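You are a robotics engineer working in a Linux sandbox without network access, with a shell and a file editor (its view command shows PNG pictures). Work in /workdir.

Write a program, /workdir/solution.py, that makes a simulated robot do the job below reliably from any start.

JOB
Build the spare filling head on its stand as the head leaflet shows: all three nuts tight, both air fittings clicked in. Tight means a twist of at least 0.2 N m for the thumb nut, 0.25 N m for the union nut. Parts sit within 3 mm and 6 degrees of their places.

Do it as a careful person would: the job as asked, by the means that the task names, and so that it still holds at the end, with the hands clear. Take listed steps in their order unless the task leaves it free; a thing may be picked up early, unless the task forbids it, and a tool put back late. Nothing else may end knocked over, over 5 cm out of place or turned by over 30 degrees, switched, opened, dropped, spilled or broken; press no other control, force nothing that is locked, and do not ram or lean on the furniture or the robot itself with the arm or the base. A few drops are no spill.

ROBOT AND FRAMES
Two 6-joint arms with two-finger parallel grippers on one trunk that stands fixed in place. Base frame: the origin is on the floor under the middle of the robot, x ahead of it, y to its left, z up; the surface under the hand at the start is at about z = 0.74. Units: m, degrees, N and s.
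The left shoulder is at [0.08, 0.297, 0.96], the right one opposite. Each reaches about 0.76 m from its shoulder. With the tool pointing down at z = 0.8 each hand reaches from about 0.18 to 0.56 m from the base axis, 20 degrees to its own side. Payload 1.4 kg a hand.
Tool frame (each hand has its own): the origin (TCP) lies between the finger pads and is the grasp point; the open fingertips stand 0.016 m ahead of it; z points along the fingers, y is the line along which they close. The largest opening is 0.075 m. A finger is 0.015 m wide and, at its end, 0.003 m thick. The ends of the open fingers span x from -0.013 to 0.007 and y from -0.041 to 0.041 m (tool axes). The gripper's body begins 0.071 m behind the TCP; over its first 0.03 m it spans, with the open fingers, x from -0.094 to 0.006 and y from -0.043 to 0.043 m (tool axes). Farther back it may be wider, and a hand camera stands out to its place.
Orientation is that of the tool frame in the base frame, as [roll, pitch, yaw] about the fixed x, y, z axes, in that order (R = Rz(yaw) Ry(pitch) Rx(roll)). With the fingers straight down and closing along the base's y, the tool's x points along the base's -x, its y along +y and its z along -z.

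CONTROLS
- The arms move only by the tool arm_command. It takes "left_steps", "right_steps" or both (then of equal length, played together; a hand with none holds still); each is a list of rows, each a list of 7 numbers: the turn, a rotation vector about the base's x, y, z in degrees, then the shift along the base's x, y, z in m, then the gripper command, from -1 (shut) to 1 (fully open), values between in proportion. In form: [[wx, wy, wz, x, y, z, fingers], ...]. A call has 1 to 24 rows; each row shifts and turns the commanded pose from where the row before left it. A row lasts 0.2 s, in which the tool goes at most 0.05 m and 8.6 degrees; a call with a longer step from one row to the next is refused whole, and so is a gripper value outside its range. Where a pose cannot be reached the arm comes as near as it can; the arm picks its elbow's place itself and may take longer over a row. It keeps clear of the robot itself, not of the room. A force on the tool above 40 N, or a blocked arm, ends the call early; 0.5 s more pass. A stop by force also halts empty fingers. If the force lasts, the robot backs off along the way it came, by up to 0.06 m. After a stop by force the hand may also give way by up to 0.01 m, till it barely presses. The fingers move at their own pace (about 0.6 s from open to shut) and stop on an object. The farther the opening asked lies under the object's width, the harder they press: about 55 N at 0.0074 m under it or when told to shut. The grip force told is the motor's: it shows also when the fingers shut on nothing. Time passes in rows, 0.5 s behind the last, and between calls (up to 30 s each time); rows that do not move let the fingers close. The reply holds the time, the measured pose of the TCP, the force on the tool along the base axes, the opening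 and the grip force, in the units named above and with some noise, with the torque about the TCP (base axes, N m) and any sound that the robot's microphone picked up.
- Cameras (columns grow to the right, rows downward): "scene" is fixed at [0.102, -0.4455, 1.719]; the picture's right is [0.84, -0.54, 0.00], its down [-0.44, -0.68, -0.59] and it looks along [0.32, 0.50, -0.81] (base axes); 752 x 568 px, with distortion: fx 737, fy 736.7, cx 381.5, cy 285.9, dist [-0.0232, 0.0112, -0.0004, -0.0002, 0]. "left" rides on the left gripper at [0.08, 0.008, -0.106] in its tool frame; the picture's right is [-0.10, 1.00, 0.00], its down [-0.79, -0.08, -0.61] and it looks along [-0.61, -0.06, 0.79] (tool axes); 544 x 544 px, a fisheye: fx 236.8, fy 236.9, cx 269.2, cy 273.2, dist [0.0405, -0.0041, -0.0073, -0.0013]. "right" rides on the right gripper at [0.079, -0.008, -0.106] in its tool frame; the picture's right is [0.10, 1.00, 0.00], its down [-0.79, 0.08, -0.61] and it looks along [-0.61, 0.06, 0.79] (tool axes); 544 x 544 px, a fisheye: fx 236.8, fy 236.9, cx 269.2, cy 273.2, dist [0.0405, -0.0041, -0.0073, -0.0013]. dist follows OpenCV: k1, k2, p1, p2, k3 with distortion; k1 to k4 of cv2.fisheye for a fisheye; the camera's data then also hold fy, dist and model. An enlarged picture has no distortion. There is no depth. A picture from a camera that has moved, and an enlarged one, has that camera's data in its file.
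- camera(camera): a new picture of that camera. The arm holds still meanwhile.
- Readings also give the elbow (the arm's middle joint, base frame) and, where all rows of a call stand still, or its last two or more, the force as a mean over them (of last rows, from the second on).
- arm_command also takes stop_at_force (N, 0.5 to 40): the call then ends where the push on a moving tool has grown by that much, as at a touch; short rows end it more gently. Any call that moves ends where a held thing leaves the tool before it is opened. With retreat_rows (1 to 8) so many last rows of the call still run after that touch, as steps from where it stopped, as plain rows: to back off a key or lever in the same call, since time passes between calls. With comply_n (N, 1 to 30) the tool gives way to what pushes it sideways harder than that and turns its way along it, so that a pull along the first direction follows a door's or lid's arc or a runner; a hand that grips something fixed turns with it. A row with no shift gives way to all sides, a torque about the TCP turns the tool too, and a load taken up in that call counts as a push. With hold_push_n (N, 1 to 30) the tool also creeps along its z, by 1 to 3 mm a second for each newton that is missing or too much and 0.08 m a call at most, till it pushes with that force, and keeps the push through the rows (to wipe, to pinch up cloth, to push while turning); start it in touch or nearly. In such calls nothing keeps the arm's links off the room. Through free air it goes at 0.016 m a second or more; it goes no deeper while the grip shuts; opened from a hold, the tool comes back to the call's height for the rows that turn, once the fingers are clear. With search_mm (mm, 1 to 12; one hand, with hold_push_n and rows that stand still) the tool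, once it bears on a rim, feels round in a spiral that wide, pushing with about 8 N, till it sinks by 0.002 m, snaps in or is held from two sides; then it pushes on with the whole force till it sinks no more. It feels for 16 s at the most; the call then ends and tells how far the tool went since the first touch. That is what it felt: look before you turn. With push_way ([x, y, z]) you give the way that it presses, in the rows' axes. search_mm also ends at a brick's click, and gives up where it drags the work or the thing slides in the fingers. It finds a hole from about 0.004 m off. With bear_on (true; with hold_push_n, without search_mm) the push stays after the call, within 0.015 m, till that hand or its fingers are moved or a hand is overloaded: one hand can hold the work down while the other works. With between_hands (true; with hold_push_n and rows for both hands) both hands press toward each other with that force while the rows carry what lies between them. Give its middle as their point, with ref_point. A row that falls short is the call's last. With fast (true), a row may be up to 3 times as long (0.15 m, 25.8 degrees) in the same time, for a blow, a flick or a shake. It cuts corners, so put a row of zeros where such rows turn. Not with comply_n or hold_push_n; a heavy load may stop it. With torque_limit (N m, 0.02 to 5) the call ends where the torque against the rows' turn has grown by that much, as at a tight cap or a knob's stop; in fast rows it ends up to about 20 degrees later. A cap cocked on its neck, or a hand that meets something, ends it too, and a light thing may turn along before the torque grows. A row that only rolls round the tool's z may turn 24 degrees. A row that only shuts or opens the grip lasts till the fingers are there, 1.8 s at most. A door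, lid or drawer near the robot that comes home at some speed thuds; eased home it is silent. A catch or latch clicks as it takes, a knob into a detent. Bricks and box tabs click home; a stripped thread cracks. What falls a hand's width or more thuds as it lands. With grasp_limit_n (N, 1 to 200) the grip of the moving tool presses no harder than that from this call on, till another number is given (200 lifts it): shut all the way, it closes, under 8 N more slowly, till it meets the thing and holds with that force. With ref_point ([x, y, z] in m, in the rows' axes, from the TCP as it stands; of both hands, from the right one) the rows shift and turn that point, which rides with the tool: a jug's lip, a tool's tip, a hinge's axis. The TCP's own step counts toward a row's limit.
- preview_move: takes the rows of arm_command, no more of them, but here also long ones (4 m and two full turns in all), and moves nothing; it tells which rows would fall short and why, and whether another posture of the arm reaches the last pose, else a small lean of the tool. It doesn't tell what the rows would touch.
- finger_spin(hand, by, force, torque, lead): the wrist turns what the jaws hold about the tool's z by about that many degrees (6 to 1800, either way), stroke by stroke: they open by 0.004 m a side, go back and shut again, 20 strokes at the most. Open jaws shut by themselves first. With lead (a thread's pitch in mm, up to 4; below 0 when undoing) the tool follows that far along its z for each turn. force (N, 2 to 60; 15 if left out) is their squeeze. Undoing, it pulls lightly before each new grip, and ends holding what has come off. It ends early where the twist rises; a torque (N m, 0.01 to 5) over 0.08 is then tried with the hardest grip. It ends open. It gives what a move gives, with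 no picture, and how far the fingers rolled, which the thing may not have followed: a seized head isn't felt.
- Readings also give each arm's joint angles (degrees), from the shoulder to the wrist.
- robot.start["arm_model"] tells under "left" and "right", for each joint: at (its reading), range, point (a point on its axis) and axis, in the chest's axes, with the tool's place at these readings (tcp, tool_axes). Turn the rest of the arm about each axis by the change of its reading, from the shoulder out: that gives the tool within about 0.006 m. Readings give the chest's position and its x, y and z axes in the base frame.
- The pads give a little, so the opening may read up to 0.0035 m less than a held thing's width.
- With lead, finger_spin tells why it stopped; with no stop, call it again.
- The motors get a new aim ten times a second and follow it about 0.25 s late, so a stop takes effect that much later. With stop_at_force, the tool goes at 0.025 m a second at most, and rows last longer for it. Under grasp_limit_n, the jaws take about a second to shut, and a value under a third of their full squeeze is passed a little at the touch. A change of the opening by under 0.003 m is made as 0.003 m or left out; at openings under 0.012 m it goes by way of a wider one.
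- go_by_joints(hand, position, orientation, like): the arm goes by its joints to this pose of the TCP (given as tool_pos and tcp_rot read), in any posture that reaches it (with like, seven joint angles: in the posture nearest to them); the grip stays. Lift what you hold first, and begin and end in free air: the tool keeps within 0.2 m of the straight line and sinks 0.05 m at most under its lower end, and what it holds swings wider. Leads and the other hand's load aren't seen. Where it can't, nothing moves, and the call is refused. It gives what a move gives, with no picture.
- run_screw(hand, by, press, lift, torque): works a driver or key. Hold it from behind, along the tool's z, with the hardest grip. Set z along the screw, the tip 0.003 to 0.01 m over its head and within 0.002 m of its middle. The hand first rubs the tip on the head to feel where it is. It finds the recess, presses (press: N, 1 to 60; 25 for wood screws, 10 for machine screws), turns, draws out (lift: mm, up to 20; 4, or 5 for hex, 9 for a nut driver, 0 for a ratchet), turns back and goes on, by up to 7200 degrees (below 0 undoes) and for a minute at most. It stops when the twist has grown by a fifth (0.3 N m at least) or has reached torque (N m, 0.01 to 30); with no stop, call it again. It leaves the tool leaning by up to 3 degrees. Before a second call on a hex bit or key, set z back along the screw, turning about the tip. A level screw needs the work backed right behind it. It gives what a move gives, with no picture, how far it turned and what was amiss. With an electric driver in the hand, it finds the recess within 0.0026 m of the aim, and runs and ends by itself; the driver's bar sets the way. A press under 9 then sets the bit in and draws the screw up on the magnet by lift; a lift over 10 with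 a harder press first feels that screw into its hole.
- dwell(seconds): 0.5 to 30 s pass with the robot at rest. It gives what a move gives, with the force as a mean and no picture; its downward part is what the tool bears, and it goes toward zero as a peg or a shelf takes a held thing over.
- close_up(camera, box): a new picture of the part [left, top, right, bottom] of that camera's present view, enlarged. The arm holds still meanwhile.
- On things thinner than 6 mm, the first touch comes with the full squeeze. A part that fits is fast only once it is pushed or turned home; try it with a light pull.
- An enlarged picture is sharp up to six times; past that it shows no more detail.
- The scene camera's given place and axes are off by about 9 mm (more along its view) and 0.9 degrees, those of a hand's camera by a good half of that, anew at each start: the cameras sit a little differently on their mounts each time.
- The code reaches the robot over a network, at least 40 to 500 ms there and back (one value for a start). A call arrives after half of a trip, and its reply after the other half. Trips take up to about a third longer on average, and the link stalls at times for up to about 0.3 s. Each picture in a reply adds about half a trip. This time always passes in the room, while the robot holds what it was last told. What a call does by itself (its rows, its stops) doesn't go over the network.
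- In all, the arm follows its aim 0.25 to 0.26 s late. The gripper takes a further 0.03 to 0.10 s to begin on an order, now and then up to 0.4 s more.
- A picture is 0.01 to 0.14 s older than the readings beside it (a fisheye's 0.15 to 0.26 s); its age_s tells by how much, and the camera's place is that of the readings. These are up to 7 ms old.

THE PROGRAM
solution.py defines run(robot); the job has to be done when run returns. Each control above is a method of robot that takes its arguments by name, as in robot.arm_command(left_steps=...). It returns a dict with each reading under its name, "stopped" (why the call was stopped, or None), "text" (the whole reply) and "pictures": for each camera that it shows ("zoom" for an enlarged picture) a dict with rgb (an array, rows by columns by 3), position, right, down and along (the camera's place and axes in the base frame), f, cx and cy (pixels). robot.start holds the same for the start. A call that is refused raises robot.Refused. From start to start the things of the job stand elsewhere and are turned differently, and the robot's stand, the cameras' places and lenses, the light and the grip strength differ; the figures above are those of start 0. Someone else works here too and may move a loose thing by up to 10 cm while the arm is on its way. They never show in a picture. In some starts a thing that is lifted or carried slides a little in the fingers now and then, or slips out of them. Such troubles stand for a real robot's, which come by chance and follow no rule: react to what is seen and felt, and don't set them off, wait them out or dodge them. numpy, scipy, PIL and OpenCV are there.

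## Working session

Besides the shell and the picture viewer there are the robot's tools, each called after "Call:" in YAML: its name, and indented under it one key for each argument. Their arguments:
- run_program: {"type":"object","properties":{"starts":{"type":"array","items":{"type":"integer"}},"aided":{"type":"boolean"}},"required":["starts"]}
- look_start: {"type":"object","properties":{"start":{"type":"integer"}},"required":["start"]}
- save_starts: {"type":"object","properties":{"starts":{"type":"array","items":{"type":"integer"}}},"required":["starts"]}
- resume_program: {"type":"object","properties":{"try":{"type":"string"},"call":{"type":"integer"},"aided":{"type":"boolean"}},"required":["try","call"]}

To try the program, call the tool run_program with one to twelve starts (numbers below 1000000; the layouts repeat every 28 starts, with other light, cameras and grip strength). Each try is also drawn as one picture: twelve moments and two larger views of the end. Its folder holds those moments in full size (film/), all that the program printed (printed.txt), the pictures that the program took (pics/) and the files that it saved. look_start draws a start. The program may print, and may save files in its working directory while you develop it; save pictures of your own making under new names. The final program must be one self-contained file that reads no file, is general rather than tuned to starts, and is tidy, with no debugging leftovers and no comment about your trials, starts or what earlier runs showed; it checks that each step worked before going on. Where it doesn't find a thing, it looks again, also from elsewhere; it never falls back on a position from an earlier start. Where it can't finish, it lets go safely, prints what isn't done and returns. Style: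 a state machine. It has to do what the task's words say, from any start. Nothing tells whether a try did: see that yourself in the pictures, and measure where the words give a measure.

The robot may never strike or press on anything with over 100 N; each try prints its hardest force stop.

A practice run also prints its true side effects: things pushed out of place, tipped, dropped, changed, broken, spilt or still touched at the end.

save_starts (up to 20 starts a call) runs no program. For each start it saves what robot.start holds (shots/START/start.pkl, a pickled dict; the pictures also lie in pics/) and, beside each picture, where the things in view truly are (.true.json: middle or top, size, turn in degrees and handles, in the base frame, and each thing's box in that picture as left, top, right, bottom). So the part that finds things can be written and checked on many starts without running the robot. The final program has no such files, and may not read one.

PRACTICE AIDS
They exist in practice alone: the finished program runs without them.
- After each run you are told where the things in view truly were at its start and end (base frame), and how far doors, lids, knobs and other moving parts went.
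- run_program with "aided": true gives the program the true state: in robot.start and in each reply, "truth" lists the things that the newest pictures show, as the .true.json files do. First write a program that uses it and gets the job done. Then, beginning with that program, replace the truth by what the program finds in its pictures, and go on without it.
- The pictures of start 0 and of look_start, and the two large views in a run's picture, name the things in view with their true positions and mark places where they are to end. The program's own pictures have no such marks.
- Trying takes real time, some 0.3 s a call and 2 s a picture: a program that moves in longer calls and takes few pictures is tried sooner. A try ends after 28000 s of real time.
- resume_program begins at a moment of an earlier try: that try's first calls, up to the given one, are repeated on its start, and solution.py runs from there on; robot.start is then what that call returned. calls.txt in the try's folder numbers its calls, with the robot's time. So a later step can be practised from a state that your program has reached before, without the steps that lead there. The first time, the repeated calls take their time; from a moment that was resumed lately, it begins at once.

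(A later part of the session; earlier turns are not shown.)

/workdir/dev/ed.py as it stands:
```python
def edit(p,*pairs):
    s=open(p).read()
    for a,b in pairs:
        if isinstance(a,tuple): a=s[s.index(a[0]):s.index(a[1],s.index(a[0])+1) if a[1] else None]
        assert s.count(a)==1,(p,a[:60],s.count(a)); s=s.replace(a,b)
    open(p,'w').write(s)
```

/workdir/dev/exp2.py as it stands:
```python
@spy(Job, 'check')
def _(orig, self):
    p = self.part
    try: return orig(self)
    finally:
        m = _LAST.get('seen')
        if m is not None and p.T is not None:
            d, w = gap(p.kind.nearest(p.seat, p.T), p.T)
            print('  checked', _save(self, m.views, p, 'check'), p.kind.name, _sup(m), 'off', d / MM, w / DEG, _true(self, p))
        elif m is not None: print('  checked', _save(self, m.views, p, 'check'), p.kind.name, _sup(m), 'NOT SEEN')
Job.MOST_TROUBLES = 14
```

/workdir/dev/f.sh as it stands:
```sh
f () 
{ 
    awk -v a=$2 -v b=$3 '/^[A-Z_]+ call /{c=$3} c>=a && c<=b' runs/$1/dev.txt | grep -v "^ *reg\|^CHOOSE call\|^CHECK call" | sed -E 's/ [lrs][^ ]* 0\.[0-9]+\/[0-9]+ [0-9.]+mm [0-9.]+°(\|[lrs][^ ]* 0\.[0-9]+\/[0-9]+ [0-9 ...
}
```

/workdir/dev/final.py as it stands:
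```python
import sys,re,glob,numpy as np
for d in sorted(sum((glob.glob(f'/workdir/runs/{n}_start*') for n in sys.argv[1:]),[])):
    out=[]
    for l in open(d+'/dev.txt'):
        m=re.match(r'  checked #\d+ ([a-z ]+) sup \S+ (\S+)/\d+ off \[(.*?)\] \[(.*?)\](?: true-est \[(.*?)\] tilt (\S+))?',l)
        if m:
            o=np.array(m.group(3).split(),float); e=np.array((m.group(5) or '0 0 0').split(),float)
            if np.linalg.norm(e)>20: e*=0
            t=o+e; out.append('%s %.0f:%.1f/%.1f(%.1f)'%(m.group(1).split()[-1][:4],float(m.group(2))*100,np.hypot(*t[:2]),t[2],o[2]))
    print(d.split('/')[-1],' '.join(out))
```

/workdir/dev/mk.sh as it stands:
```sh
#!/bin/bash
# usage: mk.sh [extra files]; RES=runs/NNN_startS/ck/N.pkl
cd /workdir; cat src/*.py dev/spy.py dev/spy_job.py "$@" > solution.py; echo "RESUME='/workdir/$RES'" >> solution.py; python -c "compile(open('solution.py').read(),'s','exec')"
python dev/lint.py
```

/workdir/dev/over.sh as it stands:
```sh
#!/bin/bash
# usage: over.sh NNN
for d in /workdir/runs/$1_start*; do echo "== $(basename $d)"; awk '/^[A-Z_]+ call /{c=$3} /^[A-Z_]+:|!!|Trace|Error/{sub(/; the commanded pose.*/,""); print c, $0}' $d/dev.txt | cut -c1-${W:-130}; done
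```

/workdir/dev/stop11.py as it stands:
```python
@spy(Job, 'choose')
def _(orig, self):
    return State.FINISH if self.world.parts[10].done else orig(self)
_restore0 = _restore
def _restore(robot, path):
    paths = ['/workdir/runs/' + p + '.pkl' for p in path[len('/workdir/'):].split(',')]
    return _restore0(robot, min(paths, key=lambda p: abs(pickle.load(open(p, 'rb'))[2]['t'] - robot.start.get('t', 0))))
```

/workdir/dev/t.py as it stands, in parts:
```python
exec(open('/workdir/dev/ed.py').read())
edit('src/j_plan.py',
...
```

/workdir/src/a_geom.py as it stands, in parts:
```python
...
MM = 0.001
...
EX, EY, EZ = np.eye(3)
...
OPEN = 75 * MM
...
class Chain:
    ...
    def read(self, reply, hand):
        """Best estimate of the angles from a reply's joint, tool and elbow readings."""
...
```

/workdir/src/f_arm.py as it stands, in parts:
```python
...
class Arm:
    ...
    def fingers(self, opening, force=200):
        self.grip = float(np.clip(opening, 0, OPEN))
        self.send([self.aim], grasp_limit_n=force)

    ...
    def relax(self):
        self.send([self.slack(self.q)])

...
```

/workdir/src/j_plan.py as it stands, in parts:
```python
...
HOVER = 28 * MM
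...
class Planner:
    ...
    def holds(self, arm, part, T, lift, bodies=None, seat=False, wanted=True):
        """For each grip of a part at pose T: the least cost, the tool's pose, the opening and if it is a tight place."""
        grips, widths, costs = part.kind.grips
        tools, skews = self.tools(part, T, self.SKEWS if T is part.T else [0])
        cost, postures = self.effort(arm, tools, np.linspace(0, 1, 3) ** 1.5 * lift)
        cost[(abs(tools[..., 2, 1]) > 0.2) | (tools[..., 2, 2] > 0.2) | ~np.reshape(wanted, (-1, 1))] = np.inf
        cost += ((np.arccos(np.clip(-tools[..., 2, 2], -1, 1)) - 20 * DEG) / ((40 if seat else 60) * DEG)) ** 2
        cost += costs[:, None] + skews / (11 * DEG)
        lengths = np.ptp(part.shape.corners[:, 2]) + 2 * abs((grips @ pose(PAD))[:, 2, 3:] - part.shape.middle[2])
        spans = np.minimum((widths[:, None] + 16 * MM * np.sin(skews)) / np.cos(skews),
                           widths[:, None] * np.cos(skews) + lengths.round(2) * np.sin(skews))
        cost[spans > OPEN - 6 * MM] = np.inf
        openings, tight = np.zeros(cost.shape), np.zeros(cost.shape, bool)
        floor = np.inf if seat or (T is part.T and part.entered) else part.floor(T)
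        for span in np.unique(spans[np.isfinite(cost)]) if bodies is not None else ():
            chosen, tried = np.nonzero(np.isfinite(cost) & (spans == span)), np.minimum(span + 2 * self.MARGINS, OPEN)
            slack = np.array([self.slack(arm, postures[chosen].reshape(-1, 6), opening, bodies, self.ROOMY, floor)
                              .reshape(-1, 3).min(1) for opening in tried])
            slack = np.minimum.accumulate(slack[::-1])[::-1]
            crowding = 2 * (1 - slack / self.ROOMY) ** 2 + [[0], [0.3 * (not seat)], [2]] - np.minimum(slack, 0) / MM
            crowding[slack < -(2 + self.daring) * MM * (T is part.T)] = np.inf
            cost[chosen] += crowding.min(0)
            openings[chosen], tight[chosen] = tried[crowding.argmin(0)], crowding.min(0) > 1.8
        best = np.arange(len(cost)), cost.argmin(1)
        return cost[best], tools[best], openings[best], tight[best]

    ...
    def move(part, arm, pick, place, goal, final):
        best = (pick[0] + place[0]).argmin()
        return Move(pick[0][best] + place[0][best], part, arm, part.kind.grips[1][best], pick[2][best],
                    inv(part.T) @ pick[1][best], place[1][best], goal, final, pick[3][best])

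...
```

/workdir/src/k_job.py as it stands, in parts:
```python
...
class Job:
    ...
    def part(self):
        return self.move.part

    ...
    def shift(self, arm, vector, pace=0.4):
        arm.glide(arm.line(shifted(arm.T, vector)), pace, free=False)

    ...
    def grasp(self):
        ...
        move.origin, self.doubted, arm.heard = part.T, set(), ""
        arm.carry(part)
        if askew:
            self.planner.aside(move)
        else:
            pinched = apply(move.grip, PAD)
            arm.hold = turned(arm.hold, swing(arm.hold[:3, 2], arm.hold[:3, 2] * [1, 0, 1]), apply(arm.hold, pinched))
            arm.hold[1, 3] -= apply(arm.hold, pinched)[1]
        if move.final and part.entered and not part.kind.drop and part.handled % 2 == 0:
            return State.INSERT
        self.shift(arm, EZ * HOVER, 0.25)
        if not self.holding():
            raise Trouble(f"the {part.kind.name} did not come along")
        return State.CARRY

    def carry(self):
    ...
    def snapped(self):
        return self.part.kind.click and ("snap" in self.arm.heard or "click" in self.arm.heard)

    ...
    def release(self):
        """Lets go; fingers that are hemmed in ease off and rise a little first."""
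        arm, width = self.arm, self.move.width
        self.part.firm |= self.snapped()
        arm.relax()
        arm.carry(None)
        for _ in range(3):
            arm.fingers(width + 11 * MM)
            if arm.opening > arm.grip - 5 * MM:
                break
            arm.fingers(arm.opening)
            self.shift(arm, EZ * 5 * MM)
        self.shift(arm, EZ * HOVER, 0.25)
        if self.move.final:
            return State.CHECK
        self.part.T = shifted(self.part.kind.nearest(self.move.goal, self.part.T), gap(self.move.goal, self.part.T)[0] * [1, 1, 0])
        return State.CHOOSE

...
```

View /workdir/dev/o.png

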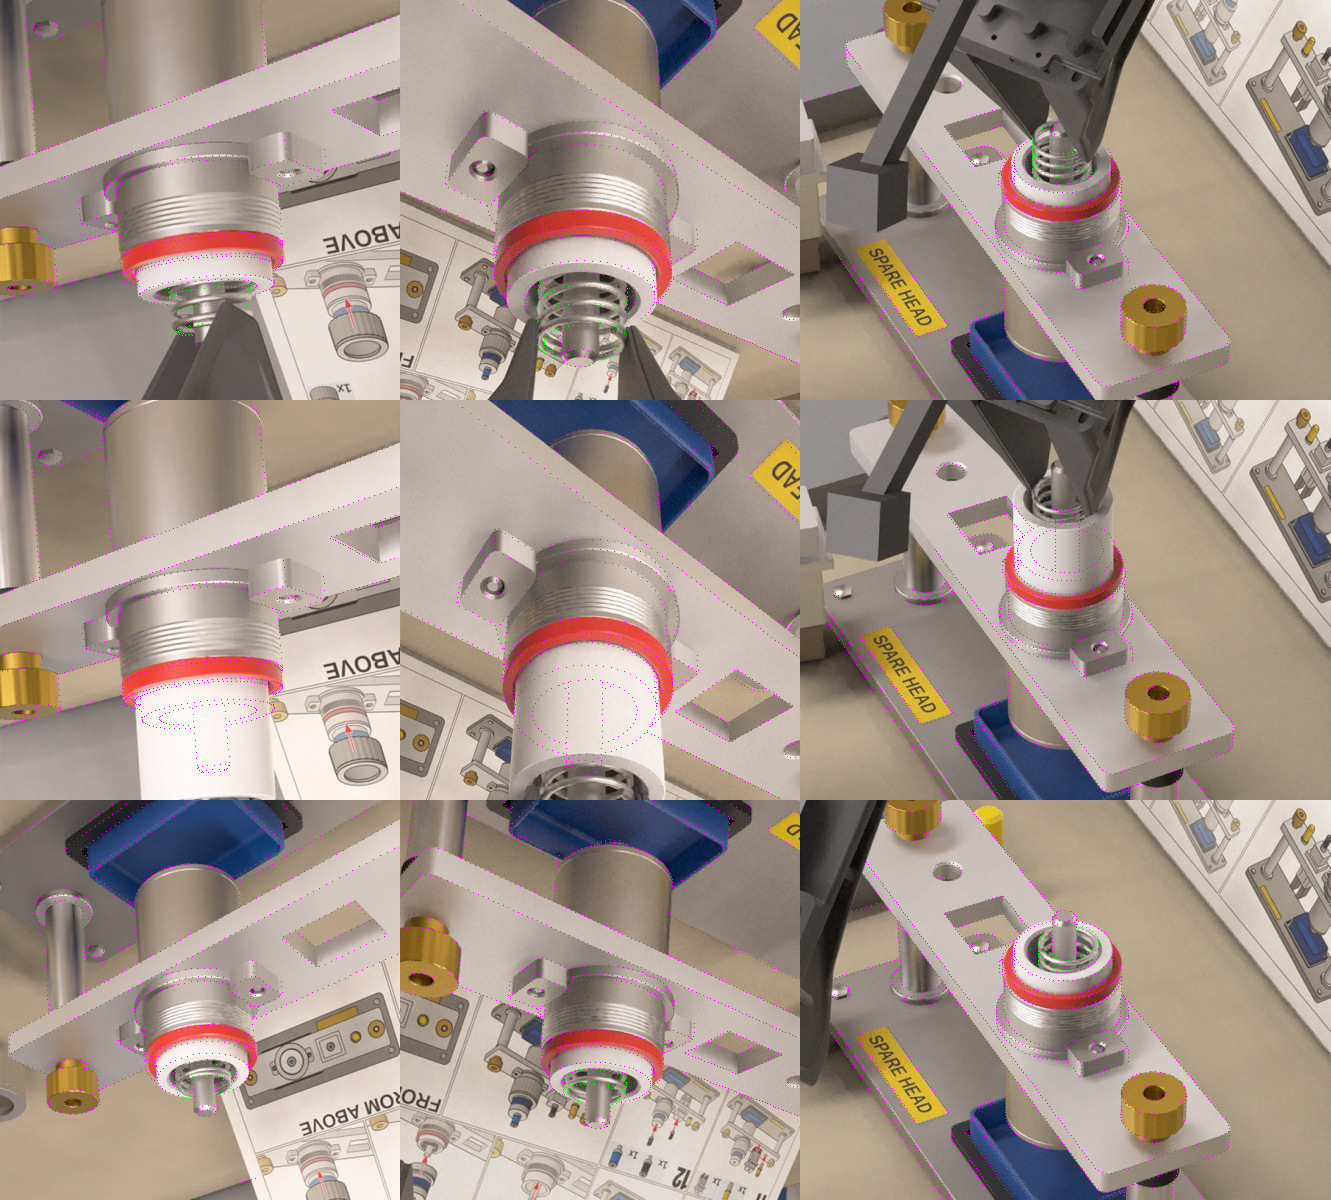

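```bash
cd /workdir && cat > /tmp/e.py <<'EOF'
exec(open('/workdir/dev/ed.py').read())
edit('/workdir/src/j_plan.py',
 ('''        floor = np.inf if seat or (T is part.T and part.entered) else part.floor(T)
''', '''        fitted = seat or (T is part.T and part.entered)
        floor = np.inf if fitted else part.floor(T)
'''),
 ('''[[0], [0.3 * (not seat)], [2]]''', '''[[0.3 * fitted], [0.3 * (not fitted)], [2]]'''))
edit('/workdir/src/k_job.py',
 ('''part.entered and not part.kind.drop and''', '''part.entered and not part.kind.hoop and'''),
 (('''        """Lets go; fingers that''', '''        self.shift(arm, EZ * HOVER, 0.25)
        if self.move.final:'''), '''        """Lets go; fingers that have no room to open take the part a little higher first."""
        arm, opening = self.arm, min(self.move.width + 11 * MM, OPEN)
        self.part.firm |= self.snapped()
        arm.relax()
        arm.carry(None)
        arm.fingers(opening)
        for _ in range(3):
            if arm.opening < self.move.width + 3 * MM:
                arm.fingers(0, self.part.kind.squeeze)
                self.shift(arm, EZ * 4 * MM)
                arm.fingers(opening)
'''))
EOF
python /tmp/e.py; RES=029_start10/ck/728,029_start4/ck/802,029_start1/ck/766,029_start2/ck/859,030_start2/ck/1016 dev/mk.sh dev/exp2.py dev/stop11.py
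```

```text
(no output)
```

Call:
resume_program:
  try: "029_start2"
  call: 859
  aided: true

```text
start 2: the program ran to its end; ended at 1658 s after 109 calls; force stops 0; side effects: none; picture: runs/031_start2/film.png
truly, at the start (base frame, m): drip dish middle [0.419, -0.406, 0.749], turned -159.0 degrees; buffer middle [0.6, 0.143, 0.746], turned 97.0 degrees; buffer middle [0.399, -0.139, 0.746], turned -122.0 degrees; carrier plate middle [0.329, 0.033, 0.748], turned -78.0 degrees; valve body middle [0.584, -0.139, 0.779], turned -78.0 degrees; nozzle liner middle [0.445, 0.402, 0.791], turned 59.0 degrees; valve stem middle [0.294, 0.248, 0.789], turned 38.0 degrees; valve spring middle [0.59, -0.442, 0.753], turned 133.0 degrees; valve gasket middle [0.352, -0.274, 0.75], turned -94.0 degrees; air cylinder middle [0.497, -0.167, 0.764], turned -99.0 degrees; cap gripper middle [0.445, 0.132, 0.78], turned 78.0 degrees; photo eye middle [0.585, 0.202, 0.763], turned -89.0 degrees; thumb nut middle [0.445, -0.01, 0.75], turned -74.0 degrees; thumb nut middle [0.421, -0.261, 0.75], turned -76.0 degrees; union nut middle [0.6, -0.263, 0.757], turned 153.0 degrees; blue air fitting middle [0.508, 0.0, 0.756], turned 0.0 degrees
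truly, at the end (base frame, m): drip dish middle [0.515, -0.015, 0.757], turned -89.0 degrees; buffer middle [0.516, -0.095, 0.824], turned 128.0 degrees; buffer middle [0.515, 0.134, 0.824], turned -87.0 degrees; carrier plate middle [0.515, 0.02, 0.838], turned -90.0 degrees; valve body middle [0.515, -0.015, 0.824], turned -90.0 degrees; nozzle liner middle [0.515, -0.015, 0.824], turned 7.0 degrees; valve stem middle [0.516, -0.015, 0.844], turned 57.0 degrees; valve spring middle [0.516, -0.015, 0.867], turned 172.0 degrees; valve gasket middle [0.515, -0.015, 0.866], turned -91.0 degrees; air cylinder middle [0.497, -0.167, 0.764], turned -99.0 degrees; cap gripper middle [0.445, 0.132, 0.78], turned 78.0 degrees; photo eye middle [0.585, 0.202, 0.763], turned -89.0 degrees; thumb nut middle [0.515, 0.135, 0.85], turned -81.0 degrees; thumb nut middle [0.515, -0.095, 0.85], turned -47.0 degrees; union nut middle [0.6, -0.263, 0.757], turned 153.0 degrees; blue air fitting middle [0.308, -0.146, 0.748], turned 30.0 degrees
done 11 troubles 2 cpu 38 MB 320
```

```bash
cd /workdir && . dev/f.sh; f 031_start2 0 2000 200 | grep -v settle | head -120
```

```text
CHECK: the valve gasket is 6.3 mm and 16 degrees off
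  checked #1 valve gasket sup 0.46 0.69/773 off [ 0.24 -0.01  6.33] [-11.71 -10.98   0.  ] true-est [ 0.6 -1.   0.3] tilt 16 yaw -92 foot 121
TAMP call 862 t 1485.1 cpu 3
   press [3] [0.6] F [2.6, -1.6, 6.7] [ 36.43  -0.5  134.68]
   fingers [0.06] 56.6 0.0
  checked #2 valve gasket sup 0.65 0.95/326 off [ 0.48 -0.2  -0.3 ] [ 0.42  0.41 -0.  ] true-est [-0.1 -0.3 -0.2] tilt 0 yaw -92 foot 124
REACH call 889 t 1526.9 cpu 5 valve spring right final cost 0.5 tilt 30
  eye_on #3 True sup 0.63 0.78/771 [ 4.15  0.98 -2.19] [-0.5  -0.6  14.18] true-est [-2.6 -0.2  2.4] tilt 0 yaw 133 foot 0
GRASP call 893 t 1534.0 cpu 7
  eye_on #4 True sup 0.68 0.83/798 [-1.36  0.22  0.32] [0.22 0.01 3.82] true-est [-1.3 -0.4  2.1] tilt 0 yaw 133 foot 0
   fingers [  0 200] 23.8 57.5
CARRY call 900 t 1547.4 cpu 9
INSERT call 903 t 1561.2 cpu 9
  measure #5 sup 0.54 0.66/1332 moved [-0.5  -2.03  0.74] [  1.04  -1.11 -51.2 ] off [-0.58 -4.25 43.85] [ 0.03 -1.13 -0.  ] true-est [ 1.  -0.5 -0.7] tilt 1 yaw 172 foot 157
  measure #6 sup 0.52 0.64/1348 moved [ 0.92  0.9  -0.11] [-0.24  0.66  5.82] off [ 0.28  1.49 28.36] [-0.28  0.51  0.  ] true-est [ 0.8 -1.3 -0.2] tilt 1 yaw 172 foot 142
  measure #7 sup 0.52 0.64/1352 moved [-0.91 -0.39  0.13] [-0.19 -0.41 13.82] off [-0.44  0.94 28.78] [ 0.44 -0.97  0.  ] true-est [ 0.9 -0.6  0.4] tilt 1 yaw 172 foot 143
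   press [1] [0.] F [-0.9, -0.7, 0.8] off [-0.   -1.46 15.27] [-0.81 -1.87 -0.  ] true-est [ 1.6 -0.5  0.9] tilt 2 yaw 172 foot 129
  measure #8 sup 0.58 0.69/672 moved [ 0.79  0.16 -0.24] [-0.54  0.09  0.25] off [0.32 0.36 7.  ] [-1.1  -0.27  0.  ] true-est [ 0.9 -1.4  0.2] tilt 1 yaw 172 foot 121
  measure #9 sup 0.57 0.70/708 moved [ 0.93  0.83 -0.01] [-0.41 -0.11  6.64] off [0.38 1.91 7.58] [-1.1  -0.47  0.  ] true-est [ 0.9 -0.9  0.6] tilt 0 yaw 172 foot 122
  measure #10 sup 0.56 0.68/756 moved [-0.89 -0.62 -0.12] [0.15 0.34 0.3 ] off [-1.42  0.06  8.01] [-0.09  0.15 -0.  ] true-est [ 0.6 -0.8  0.1] tilt 1 yaw 172 foot 122
  measure #11 sup 0.58 0.70/740 moved [0.18 0.03 0.32] [0.21 0.01 0.4 ] off [-0.29  0.98  8.24] [ 0.32 -0.11  0.  ] true-est [ 0.5 -0.7 -0.1] tilt 1 yaw 172 foot 122
   press [0.5] [0.] F [-2.2, -2.1, 1.5] off [ 0.16 -0.32  1.2 ] [-0.33 -0.59 -0.  ] true-est [ 1.2 -0.5  1. ] tilt 0 yaw 172 foot 116
RELEASE call 956 t 1633.3 cpu 34
   fingers [0.04] 35.5 0.1
  checked #12 valve spring sup 0.59 0.69/509 off [-0.74  0.85 -0.39] [-0.19  0.73 -0.  ] true-est [ 0.8 -0.6  0.5] tilt 0 yaw 172 foot 114
FINISH call 962 t 1637.6 cpu 38
Not done: air cylinder, union nut, photo eye, cap gripper, black air fitting, blue air fitting
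   fingers [0.08] 74.7 0.1
   fingers [0.05] 45.6 0.0
```

Call:
run_program:
  starts: [28,34,36,37,38,41,42,45]
  aided: true

```text
start 28: the program ran to its end; ended at 2951 s after 1469 calls; force stops 0; side effects: none; picture: runs/032_start28/film.png
truly, at the start (base frame, m): drip dish middle [0.557, -0.096, 0.749], turned 171.0 degrees; buffer middle [0.402, 0.273, 0.746], turned -84.0 degrees; buffer middle [0.493, 0.273, 0.746], turned 1.0 degrees; carrier plate middle [0.313, 0.089, 0.748], turned -92.0 degrees; valve body middle [0.429, -0.318, 0.779], turned 57.0 degrees; nozzle liner middle [0.53, 0.497, 0.791], turned -167.0 degrees; valve stem middle [0.285, 0.477, 0.789], turned -171.0 degrees; valve spring middle [0.448, -0.021, 0.753], turned -109.0 degrees; valve gasket middle [0.355, -0.17, 0.75], turned -90.0 degrees; air cylinder middle [0.547, -0.222, 0.764], turned 103.0 degrees; cap gripper middle [0.585, 0.17, 0.78], turned -110.0 degrees; photo eye middle [0.382, 0.212, 0.763], turned -123.0 degrees; thumb nut middle [0.42, 0.085, 0.75], turned -170.0 degrees; thumb nut middle [0.436, 0.173, 0.75], turned -118.0 degrees; union nut middle [0.621, -0.345, 0.757], turned -31.0 degrees; blue air fitting middle [0.431, 0.22, 0.748], turned -166.0 degrees
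truly, at the end (base frame, m): drip dish middle [0.516, 0.086, 0.757], turned -89.0 degrees; buffer middle [0.515, 0.235, 0.824], turned -104.0 degrees; carrier plate middle [0.515, 0.119, 0.838], turned -90.0 degrees; valve body middle [0.515, 0.084, 0.824], turned 89.0 degrees; nozzle liner middle [0.515, 0.084, 0.824], turned 148.0 degrees; air cylinder middle [0.515, 0.084, 0.893], turned 138.0 degrees; cap gripper middle [0.516, 0.155, 0.822], turned -90.0 degrees; photo eye middle [0.515, 0.199, 0.843], turned -164.0 degrees; thumb nut middle [0.515, 0.235, 0.85], turned -173.0 degrees; thumb nut middle [0.515, 0.005, 0.85], turned -135.0 degrees; union nut middle [0.515, 0.084, 0.871], turned 2.0 degrees; blue air fitting middle [0.515, 0.084, 0.923], turned -68.0 degrees; black air fitting middle [0.516, 0.155, 0.868], turned 168.0 degrees; tap plunger middle [0.375, -0.465, 0.758], turned -90.0 degrees; tap body middle [0.375, -0.537, 0.774], turned 0.0 degrees; tap plunger middle [0.445, -0.465, 0.758], turned -90.0 degrees
done 17 troubles 9 cpu 259 MB 436

start 34: the program ran to its end; ended at 2357 s after 1439 calls; force stops 0; side effects: none; picture: runs/032_start34/film.png
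truly, at the start (base frame, m): drip dish middle [0.586, -0.404, 0.749], turned 4.0 degrees; buffer middle [0.45, -0.267, 0.746], turned -121.0 degrees; buffer middle [0.604, 0.027, 0.746], turned 175.0 degrees; carrier plate middle [0.312, -0.039, 0.748], turned -85.0 degrees; valve body middle [0.689, -0.333, 0.779], turned -9.0 degrees; nozzle liner middle [0.314, 0.333, 0.791], turned -127.0 degrees; valve stem middle [0.559, 0.334, 0.789], turned 94.0 degrees; valve spring middle [0.465, -0.482, 0.753], turned 23.0 degrees; valve gasket middle [0.355, -0.32, 0.75], turned -90.0 degrees; air cylinder middle [0.419, -0.197, 0.764], turned 124.0 degrees; cap gripper middle [0.288, 0.171, 0.78], turned -172.0 degrees; photo eye middle [0.573, -0.033, 0.763], turned -35.0 degrees; thumb nut middle [0.345, -0.239, 0.75], turned 0.0 degrees; thumb nut middle [0.417, -0.106, 0.75], turned 40.0 degrees; union nut middle [0.583, -0.268, 0.757], turned -178.0 degrees; blue air fitting middle [0.405, 0.014, 0.748], turned 176.0 degrees
truly, at the end (base frame, m): drip dish middle [0.514, -0.065, 0.757], turned 90.0 degrees; buffer middle [0.515, 0.085, 0.824], turned 156.0 degrees; carrier plate middle [0.515, -0.031, 0.838], turned -90.0 degrees; valve body middle [0.514, -0.066, 0.824], turned 89.0 degrees; air cylinder middle [0.514, -0.066, 0.893], turned 128.0 degrees; cap gripper middle [0.515, 0.005, 0.822], turned 90.0 degrees; photo eye middle [0.515, 0.049, 0.843], turned -55.0 degrees; thumb nut middle [0.515, 0.085, 0.85], turned 31.0 degrees; thumb nut middle [0.515, -0.145, 0.85], turned 53.0 degrees; union nut middle [0.514, -0.066, 0.871], turned -165.0 degrees; blue air fitting middle [0.514, -0.066, 0.923], turned 136.0 degrees; black air fitting middle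 [0.515, 0.005, 0.868], turned 138.0 degrees; tap plunger middle [0.375, -0.615, 0.758], turned -90.0 degrees
done 17 troubles 2 cpu 228 MB 383

start 36: the program ran to its end; ended at 2496 s after 1571 calls; force stops 1, the hardest at 234 N; side effects: none; picture: runs/032_start36/film.png
truly, at the start (base frame, m): drip dish middle [0.463, -0.292, 0.749], turned 163.0 degrees; buffer middle [0.37, 0.473, 0.746], turned 81.0 degrees; buffer middle [0.399, -0.099, 0.746], turned 70.0 degrees; carrier plate middle [0.302, 0.119, 0.748], turned -92.0 degrees; valve body middle [0.549, -0.183, 0.779], turned 84.0 degrees; nozzle liner middle [0.483, 0.192, 0.799], turned 51.0 degrees; valve stem middle [0.298, 0.322, 0.789], turned 29.0 degrees; valve spring middle [0.47, -0.101, 0.753], turned 79.0 degrees; valve gasket middle [0.352, -0.173, 0.75], turned -100.0 degrees; air cylinder middle [0.376, -0.269, 0.764], turned -3.0 degrees; cap gripper middle [0.387, 0.134, 0.78], turned -145.0 degrees; photo eye middle [0.349, 0.514, 0.763], turned -149.0 degrees; thumb nut middle [0.472, -0.031, 0.75], turned 54.0 degrees; thumb nut middle [0.5, 0.269, 0.75], turned 119.0 degrees; union nut middle [0.569, -0.077, 0.757], turned 165.0 degrees; blue air fitting middle [0.647, 0.375, 0.748], turned 80.0 degrees
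truly, at the end (base frame, m): drip dish middle [0.514, 0.085, 0.757], turned -89.0 degrees; carrier plate middle [0.515, 0.12, 0.838], turned -90.0 degrees; valve body middle [0.515, 0.085, 0.824], turned 90.0 degrees; nozzle liner middle [0.515, 0.084, 0.824], turned 45.0 degrees; air cylinder middle [0.515, 0.085, 0.893], turned 29.0 degrees; cap gripper middle [0.516, 0.156, 0.822], turned -90.0 degrees; photo eye middle [0.516, 0.2, 0.843], turned 118.0 degrees; thumb nut middle [0.515, 0.235, 0.85], turned 3.0 degrees; thumb nut middle [0.515, 0.005, 0.85], turned 98.0 degrees; union nut middle [0.515, 0.085, 0.871], turned 164.0 degrees; blue air fitting middle [0.515, 0.085, 0.923], turned 143.0 degrees; black air fitting middle [0.516, 0.156, 0.868], turned -154.0 degrees; tap plunger middle [0.375, -0.465, 0.758], turned -90.0 degrees; tap body middle [0.375, -0.537, 0.774], turned 0.0 degrees
done 17 troubles 5 cpu 225 MB 398

start 37: the program ran to its end; ended at 2091 s after 1159 calls; force stops 0; side effects: none; picture: runs/032_start37/film.png
truly, at the start (base frame, m): drip dish middle [0.453, -0.392, 0.749], turned -146.0 degrees; buffer middle [0.589, -0.069, 0.746], turned 4.0 degrees; buffer middle [0.296, 0.407, 0.746], turned -114.0 degrees; carrier plate middle [0.309, 0.013, 0.748], turned -83.0 degrees; valve body middle [0.649, -0.417, 0.779], turned -33.0 degrees; nozzle liner middle [0.521, 0.015, 0.799], turned 143.0 degrees; valve stem middle [0.603, 0.149, 0.789], turned -118.0 degrees; valve spring middle [0.592, -0.167, 0.753], turned -70.0 degrees; valve gasket middle [0.355, -0.27, 0.75], turned -90.0 degrees; air cylinder middle [0.562, -0.325, 0.764], turned -2.0 degrees; cap gripper middle [0.325, 0.286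, 0.78], turned -70.0 degrees; photo eye middle [0.456, 0.063, 0.763], turned 158.0 degrees; thumb nut middle [0.412, 0.185, 0.75], turned 156.0 degrees; thumb nut middle [0.526, 0.171, 0.75], turned 9.0 degrees; union nut middle [0.508, -0.234, 0.757], turned -72.0 degrees; blue air fitting middle [0.416, 0.127, 0.748], turned -103.0 degrees
truly, at the end (base frame, m): drip dish middle [0.515, -0.016, 0.757], turned -91.0 degrees; carrier plate middle [0.515, 0.02, 0.838], turned -90.0 degrees; valve body middle [0.515, -0.015, 0.824], turned 89.0 degrees; air cylinder middle [0.514, -0.015, 0.893], turned 29.0 degrees; cap gripper middle [0.515, 0.056, 0.822], turned 90.0 degrees; photo eye middle [0.515, 0.1, 0.843], turned 112.0 degrees; thumb nut middle [0.515, 0.135, 0.85], turned -149.0 degrees; thumb nut middle [0.515, -0.095, 0.85], turned 58.0 degrees; union nut middle [0.515, -0.015, 0.871], turned -69.0 degrees; blue air fitting middle [0.514, -0.015, 0.923], turned 149.0 degrees; black air fitting middle [0.515, 0.056, 0.868], turned 150.0 degrees; tap plunger middle [0.375, -0.565, 0.758], turned -90.0 degrees; tap body middle [0.375, -0.637, 0.774], turned 0.0 degrees
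done 17 troubles 0 cpu 146 MB 352

start 38: the program ran to its end; ended at 2247 s after 1313 calls; force stops 0; side effects: none; picture: runs/032_start38/film.png
truly, at the start (base frame, m): drip dish middle [0.47, -0.422, 0.749], turned -132.0 degrees; buffer middle [0.337, 0.381, 0.746], turned 5.0 degrees; buffer middle [0.442, 0.102, 0.746], turned 91.0 degrees; carrier plate middle [0.326, 0.056, 0.748], turned -96.0 degrees; valve body middle [0.472, -0.201, 0.779], turned 100.0 degrees; nozzle liner middle [0.544, 0.173, 0.791], turned 96.0 degrees; valve stem middle [0.575, 0.026, 0.789], turned 139.0 degrees; valve spring middle [0.408, -0.342, 0.753], turned -68.0 degrees; valve gasket middle [0.355, -0.27, 0.75], turned -90.0 degrees; air cylinder middle [0.56, -0.281, 0.764], turned 89.0 degrees; cap gripper middle [0.737, 0.284, 0.78], turned -100.0 degrees; photo eye middle [0.615, 0.137, 0.763], turned 57.0 degrees; thumb nut middle [0.571, -0.221, 0.75], turned 110.0 degrees; thumb nut middle [0.289, -0.363, 0.75], turned 56.0 degrees; union nut middle [0.326, -0.161, 0.757], turned 167.0 degrees; blue air fitting middle [0.599, 0.242, 0.748], turned 53.0 degrees
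truly, at the end (base frame, m): drip dish middle [0.515, -0.015, 0.757], turned -91.0 degrees; carrier plate middle [0.514, 0.02, 0.838], turned -90.0 degrees; valve body middle [0.514, -0.015, 0.824], turned 89.0 degrees; nozzle liner middle [0.515, -0.015, 0.824], turned 50.0 degrees; air cylinder middle [0.514, -0.015, 0.893], turned 118.0 degrees; cap gripper middle [0.515, 0.057, 0.822], turned -90.0 degrees; photo eye middle [0.514, 0.1, 0.843], turned 30.0 degrees; thumb nut middle [0.515, 0.135, 0.85], turned 93.0 degrees; thumb nut middle [0.515, -0.095, 0.85], turned 127.0 degrees; union nut middle [0.514, -0.015, 0.871], turned 150.0 degrees; blue air fitting middle [0.514, -0.015, 0.923], turned 167.0 degrees; black air fitting middle [0.515, 0.057, 0.868], turned 179.0 degrees; tap plunger middle [0.375, -0.565, 0.758], turned -90.0 degrees; tap body middle [0.375, -0.637, 0.774], turned 0.0 degrees
done 17 troubles 1 cpu 176 MB 406

start 41: the program ran to its end; ended at 2447 s after 1291 calls; force stops 0; side effects: none; picture: runs/032_start41/film.png
truly, at the start (base frame, m): drip dish middle [0.649, -0.155, 0.749], turned -127.0 degrees; buffer middle [0.305, 0.487, 0.746], turned 79.0 degrees; buffer middle [0.605, 0.225, 0.746], turned -111.0 degrees; carrier plate middle [0.316, 0.245, 0.748], turned -94.0 degrees; valve body middle [0.538, 0.029, 0.779], turned -161.0 degrees; nozzle liner middle [0.661, 0.518, 0.791], turned -88.0 degrees; valve stem middle [0.412, 0.263, 0.789], turned 19.0 degrees; valve spring middle [0.587, 0.172, 0.753], turned -70.0 degrees; valve gasket middle [0.356, -0.066, 0.75], turned -96.0 degrees; air cylinder middle [0.414, 0.13, 0.764], turned -29.0 degrees; cap gripper middle [0.588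, 0.38, 0.78], turned -109.0 degrees; photo eye middle [0.393, 0.313, 0.763], turned 158.0 degrees; thumb nut middle [0.538, -0.056, 0.75], turned -121.0 degrees; thumb nut middle [0.421, -0.165, 0.75], turned 150.0 degrees; union nut middle [0.404, 0.036, 0.757], turned 131.0 degrees; blue air fitting middle [0.512, 0.198, 0.756], turned -176.0 degrees
truly, at the end (base frame, m): drip dish middle [0.514, 0.185, 0.757], turned -90.0 degrees; carrier plate middle [0.515, 0.22, 0.838], turned -90.0 degrees; valve body middle [0.515, 0.184, 0.824], turned -91.0 degrees; nozzle liner middle [0.515, 0.184, 0.824], turned -122.0 degrees; air cylinder middle [0.515, 0.184, 0.893], turned -19.0 degrees; cap gripper middle [0.516, 0.256, 0.822], turned -90.0 degrees; photo eye middle [0.516, 0.299, 0.843], turned 100.0 degrees; thumb nut middle [0.515, 0.105, 0.85], turned -114.0 degrees; thumb nut middle [0.515, 0.335, 0.85], turned -161.0 degrees; union nut middle [0.515, 0.184, 0.871], turned 134.0 degrees; blue air fitting middle [0.515, 0.184, 0.923], turned -150.0 degrees; black air fitting middle [0.516, 0.256, 0.868], turned 167.0 degrees; tap body middle [0.375, -0.437, 0.774], turned 0.0 degrees; tap plunger middle [0.375, -0.365, 0.758], turned -90.0 degrees; tap body middle [0.445, -0.437, 0.774], turned 0.0 degrees; tap plunger middle [0.445, -0.365, 0.758], turned -90.0 degrees
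done 17 troubles 0 cpu 205 MB 389

start 42: the program ran to its end; ended at 2321 s after 1276 calls; force stops 0; side effects: none; picture: runs/032_start42/film.png
truly, at the start (base frame, m): drip dish middle [0.579, -0.421, 0.749], turned -101.0 degrees; buffer middle [0.451, -0.122, 0.746], turned -10.0 degrees; buffer middle [0.579, 0.062, 0.746], turned 48.0 degrees; carrier plate middle [0.313, 0.007, 0.748], turned -91.0 degrees; valve body middle [0.634, -0.3, 0.779], turned 149.0 degrees; nozzle liner middle [0.617, 0.273, 0.791], turned -134.0 degrees; valve stem middle [0.316, 0.341, 0.789], turned -105.0 degrees; valve spring middle [0.417, -0.077, 0.753], turned -164.0 degrees; valve gasket middle [0.355, -0.32, 0.75], turned -90.0 degrees; air cylinder middle [0.347, -0.198, 0.764], turned -105.0 degrees; cap gripper middle [0.582, 0.006, 0.78], turned -81.0 degrees; photo eye middle [0.461, 0.129, 0.763], turned 160.0 degrees; thumb nut middle [0.398, 0.123, 0.75], turned -120.0 degrees; thumb nut middle [0.457, -0.338, 0.75], turned 104.0 degrees; union nut middle [0.683, -0.424, 0.757], turned -80.0 degrees; blue air fitting middle [0.424, 0.035, 0.748], turned 154.0 degrees
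truly, at the end (base frame, m): drip dish middle [0.515, -0.065, 0.757], turned -91.0 degrees; buffer middle [0.516, 0.085, 0.824], turned 34.0 degrees; buffer middle [0.515, -0.146, 0.824], turned 17.0 degrees; carrier plate middle [0.515, -0.03, 0.838], turned -90.0 degrees; valve body middle [0.515, -0.065, 0.824], turned -91.0 degrees; nozzle liner middle [0.515, -0.065, 0.824], turned -180.0 degrees; air cylinder middle [0.515, -0.065, 0.893], turned -91.0 degrees; cap gripper middle [0.516, 0.006, 0.822], turned -90.0 degrees; photo eye middle [0.515, 0.05, 0.843], turned 131.0 degrees; thumb nut middle [0.515, 0.085, 0.85], turned -117.0 degrees; thumb nut middle [0.515, -0.145, 0.85], turned 127.0 degrees; union nut middle [0.515, -0.065, 0.871], turned -52.0 degrees; blue air fitting middle [0.515, -0.065, 0.923], turned -150.0 degrees; black air fitting middle [0.516, 0.006, 0.868], turned -155.0 degrees; tap plunger middle [0.375, -0.615, 0.758], turned -90.0 degrees
done 17 troubles 2 cpu 188 MB 390

start 45: the program ran to its end; ended at 2263 s after 1201 calls; force stops 0; side effects: none; picture: runs/032_start45/film.png
truly, at the start (base frame, m): drip dish middle [0.54, -0.403, 0.749], turned 27.0 degrees; buffer middle [0.55, 0.238, 0.746], turned 25.0 degrees; buffer middle [0.329, 0.33, 0.746], turned -169.0 degrees; carrier plate middle [0.27, -0.054, 0.748], turned -89.0 degrees; valve body middle [0.373, -0.215, 0.779], turned 179.0 degrees; nozzle liner middle [0.506, 0.34, 0.791], turned 37.0 degrees; valve stem middle [0.453, 0.119, 0.789], turned 141.0 degrees; valve spring middle [0.364, 0.056, 0.753], turned 116.0 degrees; valve gasket middle [0.303, -0.325, 0.75], turned -89.0 degrees; air cylinder middle [0.452,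 -0.299, 0.764], turned 86.0 degrees; cap gripper middle [0.534, 0.083, 0.78], turned 15.0 degrees; photo eye middle [0.271, 0.249, 0.763], turned -59.0 degrees; thumb nut middle [0.526, -0.116, 0.75], turned -63.0 degrees; thumb nut middle [0.325, 0.135, 0.75], turned -27.0 degrees; union nut middle [0.379, -0.449, 0.757], turned -123.0 degrees; blue air fitting middle [0.476, -0.046, 0.756], turned -49.0 degrees
truly, at the end (base frame, m): drip dish middle [0.464, -0.065, 0.757], turned 90.0 degrees; buffer middle [0.465, 0.085, 0.824], turned 169.0 degrees; carrier plate middle [0.465, -0.031, 0.838], turned -90.0 degrees; valve body middle [0.465, -0.066, 0.824], turned -91.0 degrees; nozzle liner middle [0.465, -0.066, 0.824], turned -17.0 degrees; air cylinder middle [0.465, -0.066, 0.893], turned 113.0 degrees; cap gripper middle [0.465, 0.005, 0.822], turned -90.0 degrees; photo eye middle [0.465, 0.05, 0.843], turned -77.0 degrees; thumb nut middle [0.465, -0.145, 0.85], turned -21.0 degrees; thumb nut middle [0.465, 0.085, 0.85], turned -40.0 degrees; union nut middle [0.465, -0.066, 0.871], turned -108.0 degrees; blue air fitting middle [0.465, -0.066, 0.923], turned 119.0 degrees; black air fitting middle [0.465, 0.005, 0.868], turned 150.0 degrees; tap plunger middle [0.325, -0.615, 0.758], turned -90.0 degrees; tap body middle [0.325, -0.687, 0.774], turned 0.0 degrees; tap plunger middle [0.395, -0.615, 0.758], turned -90.0 degrees
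done 17 troubles 0 cpu 173 MB 446
```

```bash
cd /workdir && dev/over.sh 032 | grep -v snap; python dev/final.py 032; sort -k2 -n -r /tmp/mem.txt | head -3; awk 'NR%30==0' /tmp/mem.txt
```

```text
== 032_start28
810 CHECK: the valve gasket is 5.1 mm and 13 degrees off
842 CHECK: the valve gasket is 5.4 mm and 13 degrees off
861 CHECK: the valve gasket is 5.7 mm and 13 degrees off
886 CHECK: the valve gasket is 5.5 mm and 14 degrees off
895 GRASP: the fingers are 0 mm apart on the valve gasket
1319    !! 1322 {'left hand out of reach, approached as far as the arm can': "row 19 (row 19: the arm would meet the robot's body;
1319 CARRY: the left arm fell short
1324    !! 1325 {'left hand out of reach, approached as far as the arm can': "row 1 (row 1: the arm would meet the robot's body; s
1324 CARRY: the left arm fell short
1327    !! 1328 {'left hand out of reach, approached as far as the arm can': "row 1 (row 1: the arm would meet the robot's body; s
1327 CARRY: the left arm fell short
1330    !! 1331 {'left hand out of reach, approached as far as the arm can': "row 1 (row 1: the arm would meet the robot's body; s
1330 CARRY: the left arm fell short
== 032_start34
152 REACH: the buffer has been moved
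978 CHECK: the valve spring is 2.7 mm and 2 degrees off
== 032_start36
565    !! 583 {'stopped': 'stopped in row 1 (left hand): the held thing left the tool
565 SCREW: the left arm stopped in row 1 (left hand): the held thing left the tool
836 CHECK: the nozzle liner is 72.1 mm and 0 degrees off
838 REACH: the nozzle liner is not where it seemed to be
1155    !! 1156 {'stopped': 'stopped in row 7 (left hand): the force on the tool passed its limit at 234 N (the readings are from 
1155 REACH: the left arm stopped in row 7 (left hand): the force on the tool passed its limit at 234 N (the readings are from afte
1320 GRASP: the fingers are 22 mm apart on the black air fitting
== 032_start37
== 032_start38
145 REACH: the buffer has been moved
== 032_start41
== 032_start42
855 CHECK: the valve gasket is 4.6 mm and 10 degrees off
879 CHECK: the valve gasket is 4.4 mm and 10 degrees off
== 032_start45
032_start28 buff 95:0.1/-0.0(-0.1) buff 86:1.1/0.0(0.0) dish 86:1.4/-0.0(-0.0) plat 82:1.0/-0.3(-0.4) nut 94:0.1/7.1(6.6) nut 100:0.2/0.1(-0.6) nut 100:0.0/7.1(7.0) nut 107:0.2/0.0(-0.6) body 61:1.0/-0.7(-0.4) line 75:0.6/-0.5(-0.7) stem 66:2.0/0.5(-0.3) gask 89:2.3/5.6(5.0) gask 95:1.9/5.5(5.3) gask 86:1.9/5.5(5.6) gask 85:1.8/5.5(5.4) gask 81:2.1/-0.5(-0.9) spri 60:1.6/0.2(-1.9) cyli 59:1.6/0.0(-0.7) nut 61:1.9/4.5(4.2) nut 62:1.9/0.5(0.5) eye 75:1.6/0.0(-0.4) grip 52:0.9/0.3(0.1) fitt 76:1.7/-0.3(0.0) fitt 61:1.6/-0.8(0.0)
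032_start34 buff 101:0.1/0.0(-0.4) buff 100:1.0/-0.0(-0.1) dish 90:1.0/-0.1(0.1) plat 84:1.0/-0.3(-0.3) nut 97:0.1/7.1(7.1) nut 97:0.2/0.0(-0.3) nut 100:0.1/7.1(7.4) nut 99:0.1/0.0(-0.3) body 61:1.6/-0.7(-0.1) line 71:0.7/-0.5(-0.5) stem 76:1.7/0.5(0.3) gask 82:0.9/-0.5(-0.2) spri 57:3.2/0.1(-0.2) spri 62:1.3/0.1(-0.2) cyli 71:1.6/0.0(-0.3) nut 63:1.5/4.5(4.6) nut 69:1.9/0.5(1.0) eye 93:0.3/0.1(-0.2) grip 56:1.2/0.3(0.3) fitt 73:0.4/-0.3(0.0) fitt 73:1.7/-0.8(0.0)
032_start36 buff 122:1.2/-0.0(-1.6) buff 101:0.2/0.0(-0.7) dish 77:1.1/-0.0(-0.1) plat 79:0.0/-0.3(-0.7) nut 87:0.0/7.1(6.9) nut 87:0.1/0.0(-0.5) nut 80:0.1/7.1(6.7) nut 102:0.1/6.0(6.2) nut 117:0.1/0.1(0.1) body 58:2.0/-0.7(-0.4) line 70:0.3/72.1(72.1) line 65:2.2/-0.5(-0.5) stem 73:3.6/0.5(0.3) gask 89:2.0/-0.5(-0.4) spri 64:1.8/0.1(-0.3) cyli 75:2.1/0.0(-0.3) nut 65:0.7/4.5(4.5) nut 67:0.8/0.4(2.1) eye 84:0.9/0.1(-0.4) grip 53:0.6/0.3(-0.2) fitt 79:0.5/-0.3(0.0) fitt 77:0.7/-0.8(0.0)
032_start37 buff 98:0.8/-0.0(-0.2) buff 104:0.9/0.0(-0.3) dish 85:0.9/0.0(-0.5) plat 79:0.0/-0.3(-0.0) nut 113:0.1/7.1(7.3) nut 113:0.1/0.1(-0.3) nut 106:0.1/7.0(7.6) nut 115:0.2/0.0(-0.1) body 54:1.3/-0.7(-0.2) line 71:0.9/-0.5(-0.1) stem 76:0.9/0.5(0.4) gask 87:0.7/-0.6(-0.2) spri 63:1.3/0.1(0.1) cyli 74:0.7/0.1(-0.1) nut 61:0.7/4.5(4.9) nut 82:0.8/0.5(2.0) eye 93:0.3/0.1(-0.1) grip 62:1.6/0.3(0.6) fitt 76:0.3/-0.3(0.0) fitt 65:0.8/-0.8(0.0)
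032_start38 buff 104:0.8/0.0(-0.6) buff 102:0.9/-0.0(-0.2) dish 84:0.0/-0.0(0.2) plat 92:1.0/-0.3(-0.2) nut 105:0.1/7.0(7.1) nut 114:0.2/0.0(-0.6) nut 99:0.1/7.0(7.1) nut 103:0.1/0.0(-0.2) body 65:0.7/-0.7(-0.2) line 67:0.4/-0.5(-0.3) stem 77:0.2/0.5(0.1) gask 83:0.6/-0.5(-0.3) spri 66:2.1/0.1(-0.5) cyli 74:0.9/0.0(-0.4) nut 63:0.3/4.5(4.7) nut 85:0.4/0.4(1.6) eye 93:0.5/0.0(-0.2) grip 53:0.3/0.3(0.2) fitt 75:0.6/-0.3(0.0) fitt 55:0.5/-0.8(0.0)
032_start41 buff 99:0.9/0.0(-0.3) buff 99:0.0/0.0(-0.7) dish 109:1.1/-0.0(-0.2) plat 81:1.0/-0.3(-0.5) nut 104:0.1/7.0(6.8) nut 101:0.3/0.1(-0.4) nut 106:0.1/7.1(6.8) nut 108:0.3/0.1(-0.9) body 72:1.5/-0.7(-0.4) line 78:1.1/-0.5(-0.7) stem 81:1.6/0.5(-0.0) gask 92:1.0/-0.5(-0.6) spri 58:3.6/0.1(-0.4) cyli 71:2.0/0.0(-0.5) nut 66:1.5/4.5(4.3) nut 71:1.1/0.5(-0.3) eye 93:0.7/0.1(-0.2) grip 55:0.9/0.3(0.3) fitt 72:0.5/-0.3(0.0) fitt 71:1.6/-0.8(0.0)
032_start42 buff 85:1.3/0.0(-0.4) buff 109:1.1/-0.0(-0.5) dish 88:0.1/-0.0(-0.1) plat 76:1.1/-0.3(-0.2) nut 100:0.1/7.1(7.2) nut 90:0.2/0.1(-0.3) nut 99:0.1/7.0(7.3) nut 103:0.1/0.0(-0.3) body 59:0.4/-0.7(-0.5) line 66:1.3/-0.5(-0.6) stem 85:1.0/0.5(0.1) gask 93:0.7/4.5(4.5) gask 90:0.2/4.5(4.3) gask 87:0.4/-0.5(-0.3) spri 62:0.3/0.2(-0.1) cyli 64:0.2/-0.0(-0.4) nut 66:0.5/4.5(4.4) nut 62:0.4/0.5(0.2) eye 97:1.0/0.0(-0.1) grip 56:0.7/0.3(0.3) fitt 74:0.4/-0.3(0.0) fitt 75:0.6/-0.8(0.0)
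032_start45 buff 107:1.1/-0.0(-0.6) buff 96:1.0/0.0(-0.2) dish 86:0.9/0.0(0.2) plat 87:0.1/-0.4(-0.4) nut 116:0.1/7.1(7.2) nut 108:0.3/0.1(-1.1) nut 87:0.1/7.1(7.2) nut 92:0.0/0.0(-0.4) body 57:1.1/-0.7(-0.8) line 81:3.2/-0.5(-0.9) stem 69:1.5/0.5(0.1) gask 101:1.1/-0.5(-0.4) spri 65:2.7/0.1(-0.1) cyli 73:1.0/-0.0(-0.5) nut 63:1.6/4.5(4.5) nut 57:1.5/0.5(2.2) eye 93:0.8/0.1(-0.3) grip 65:1.0/0.3(-0.1) fitt 88:0.6/-0.3(0.0) fitt 63:1.6/-0.8(0.0)sort: cannot read: /tmp/mem.txt: No such file or directory
awk: fatal: cannot open file `/tmp/mem.txt' for reading: No such file or directory
```

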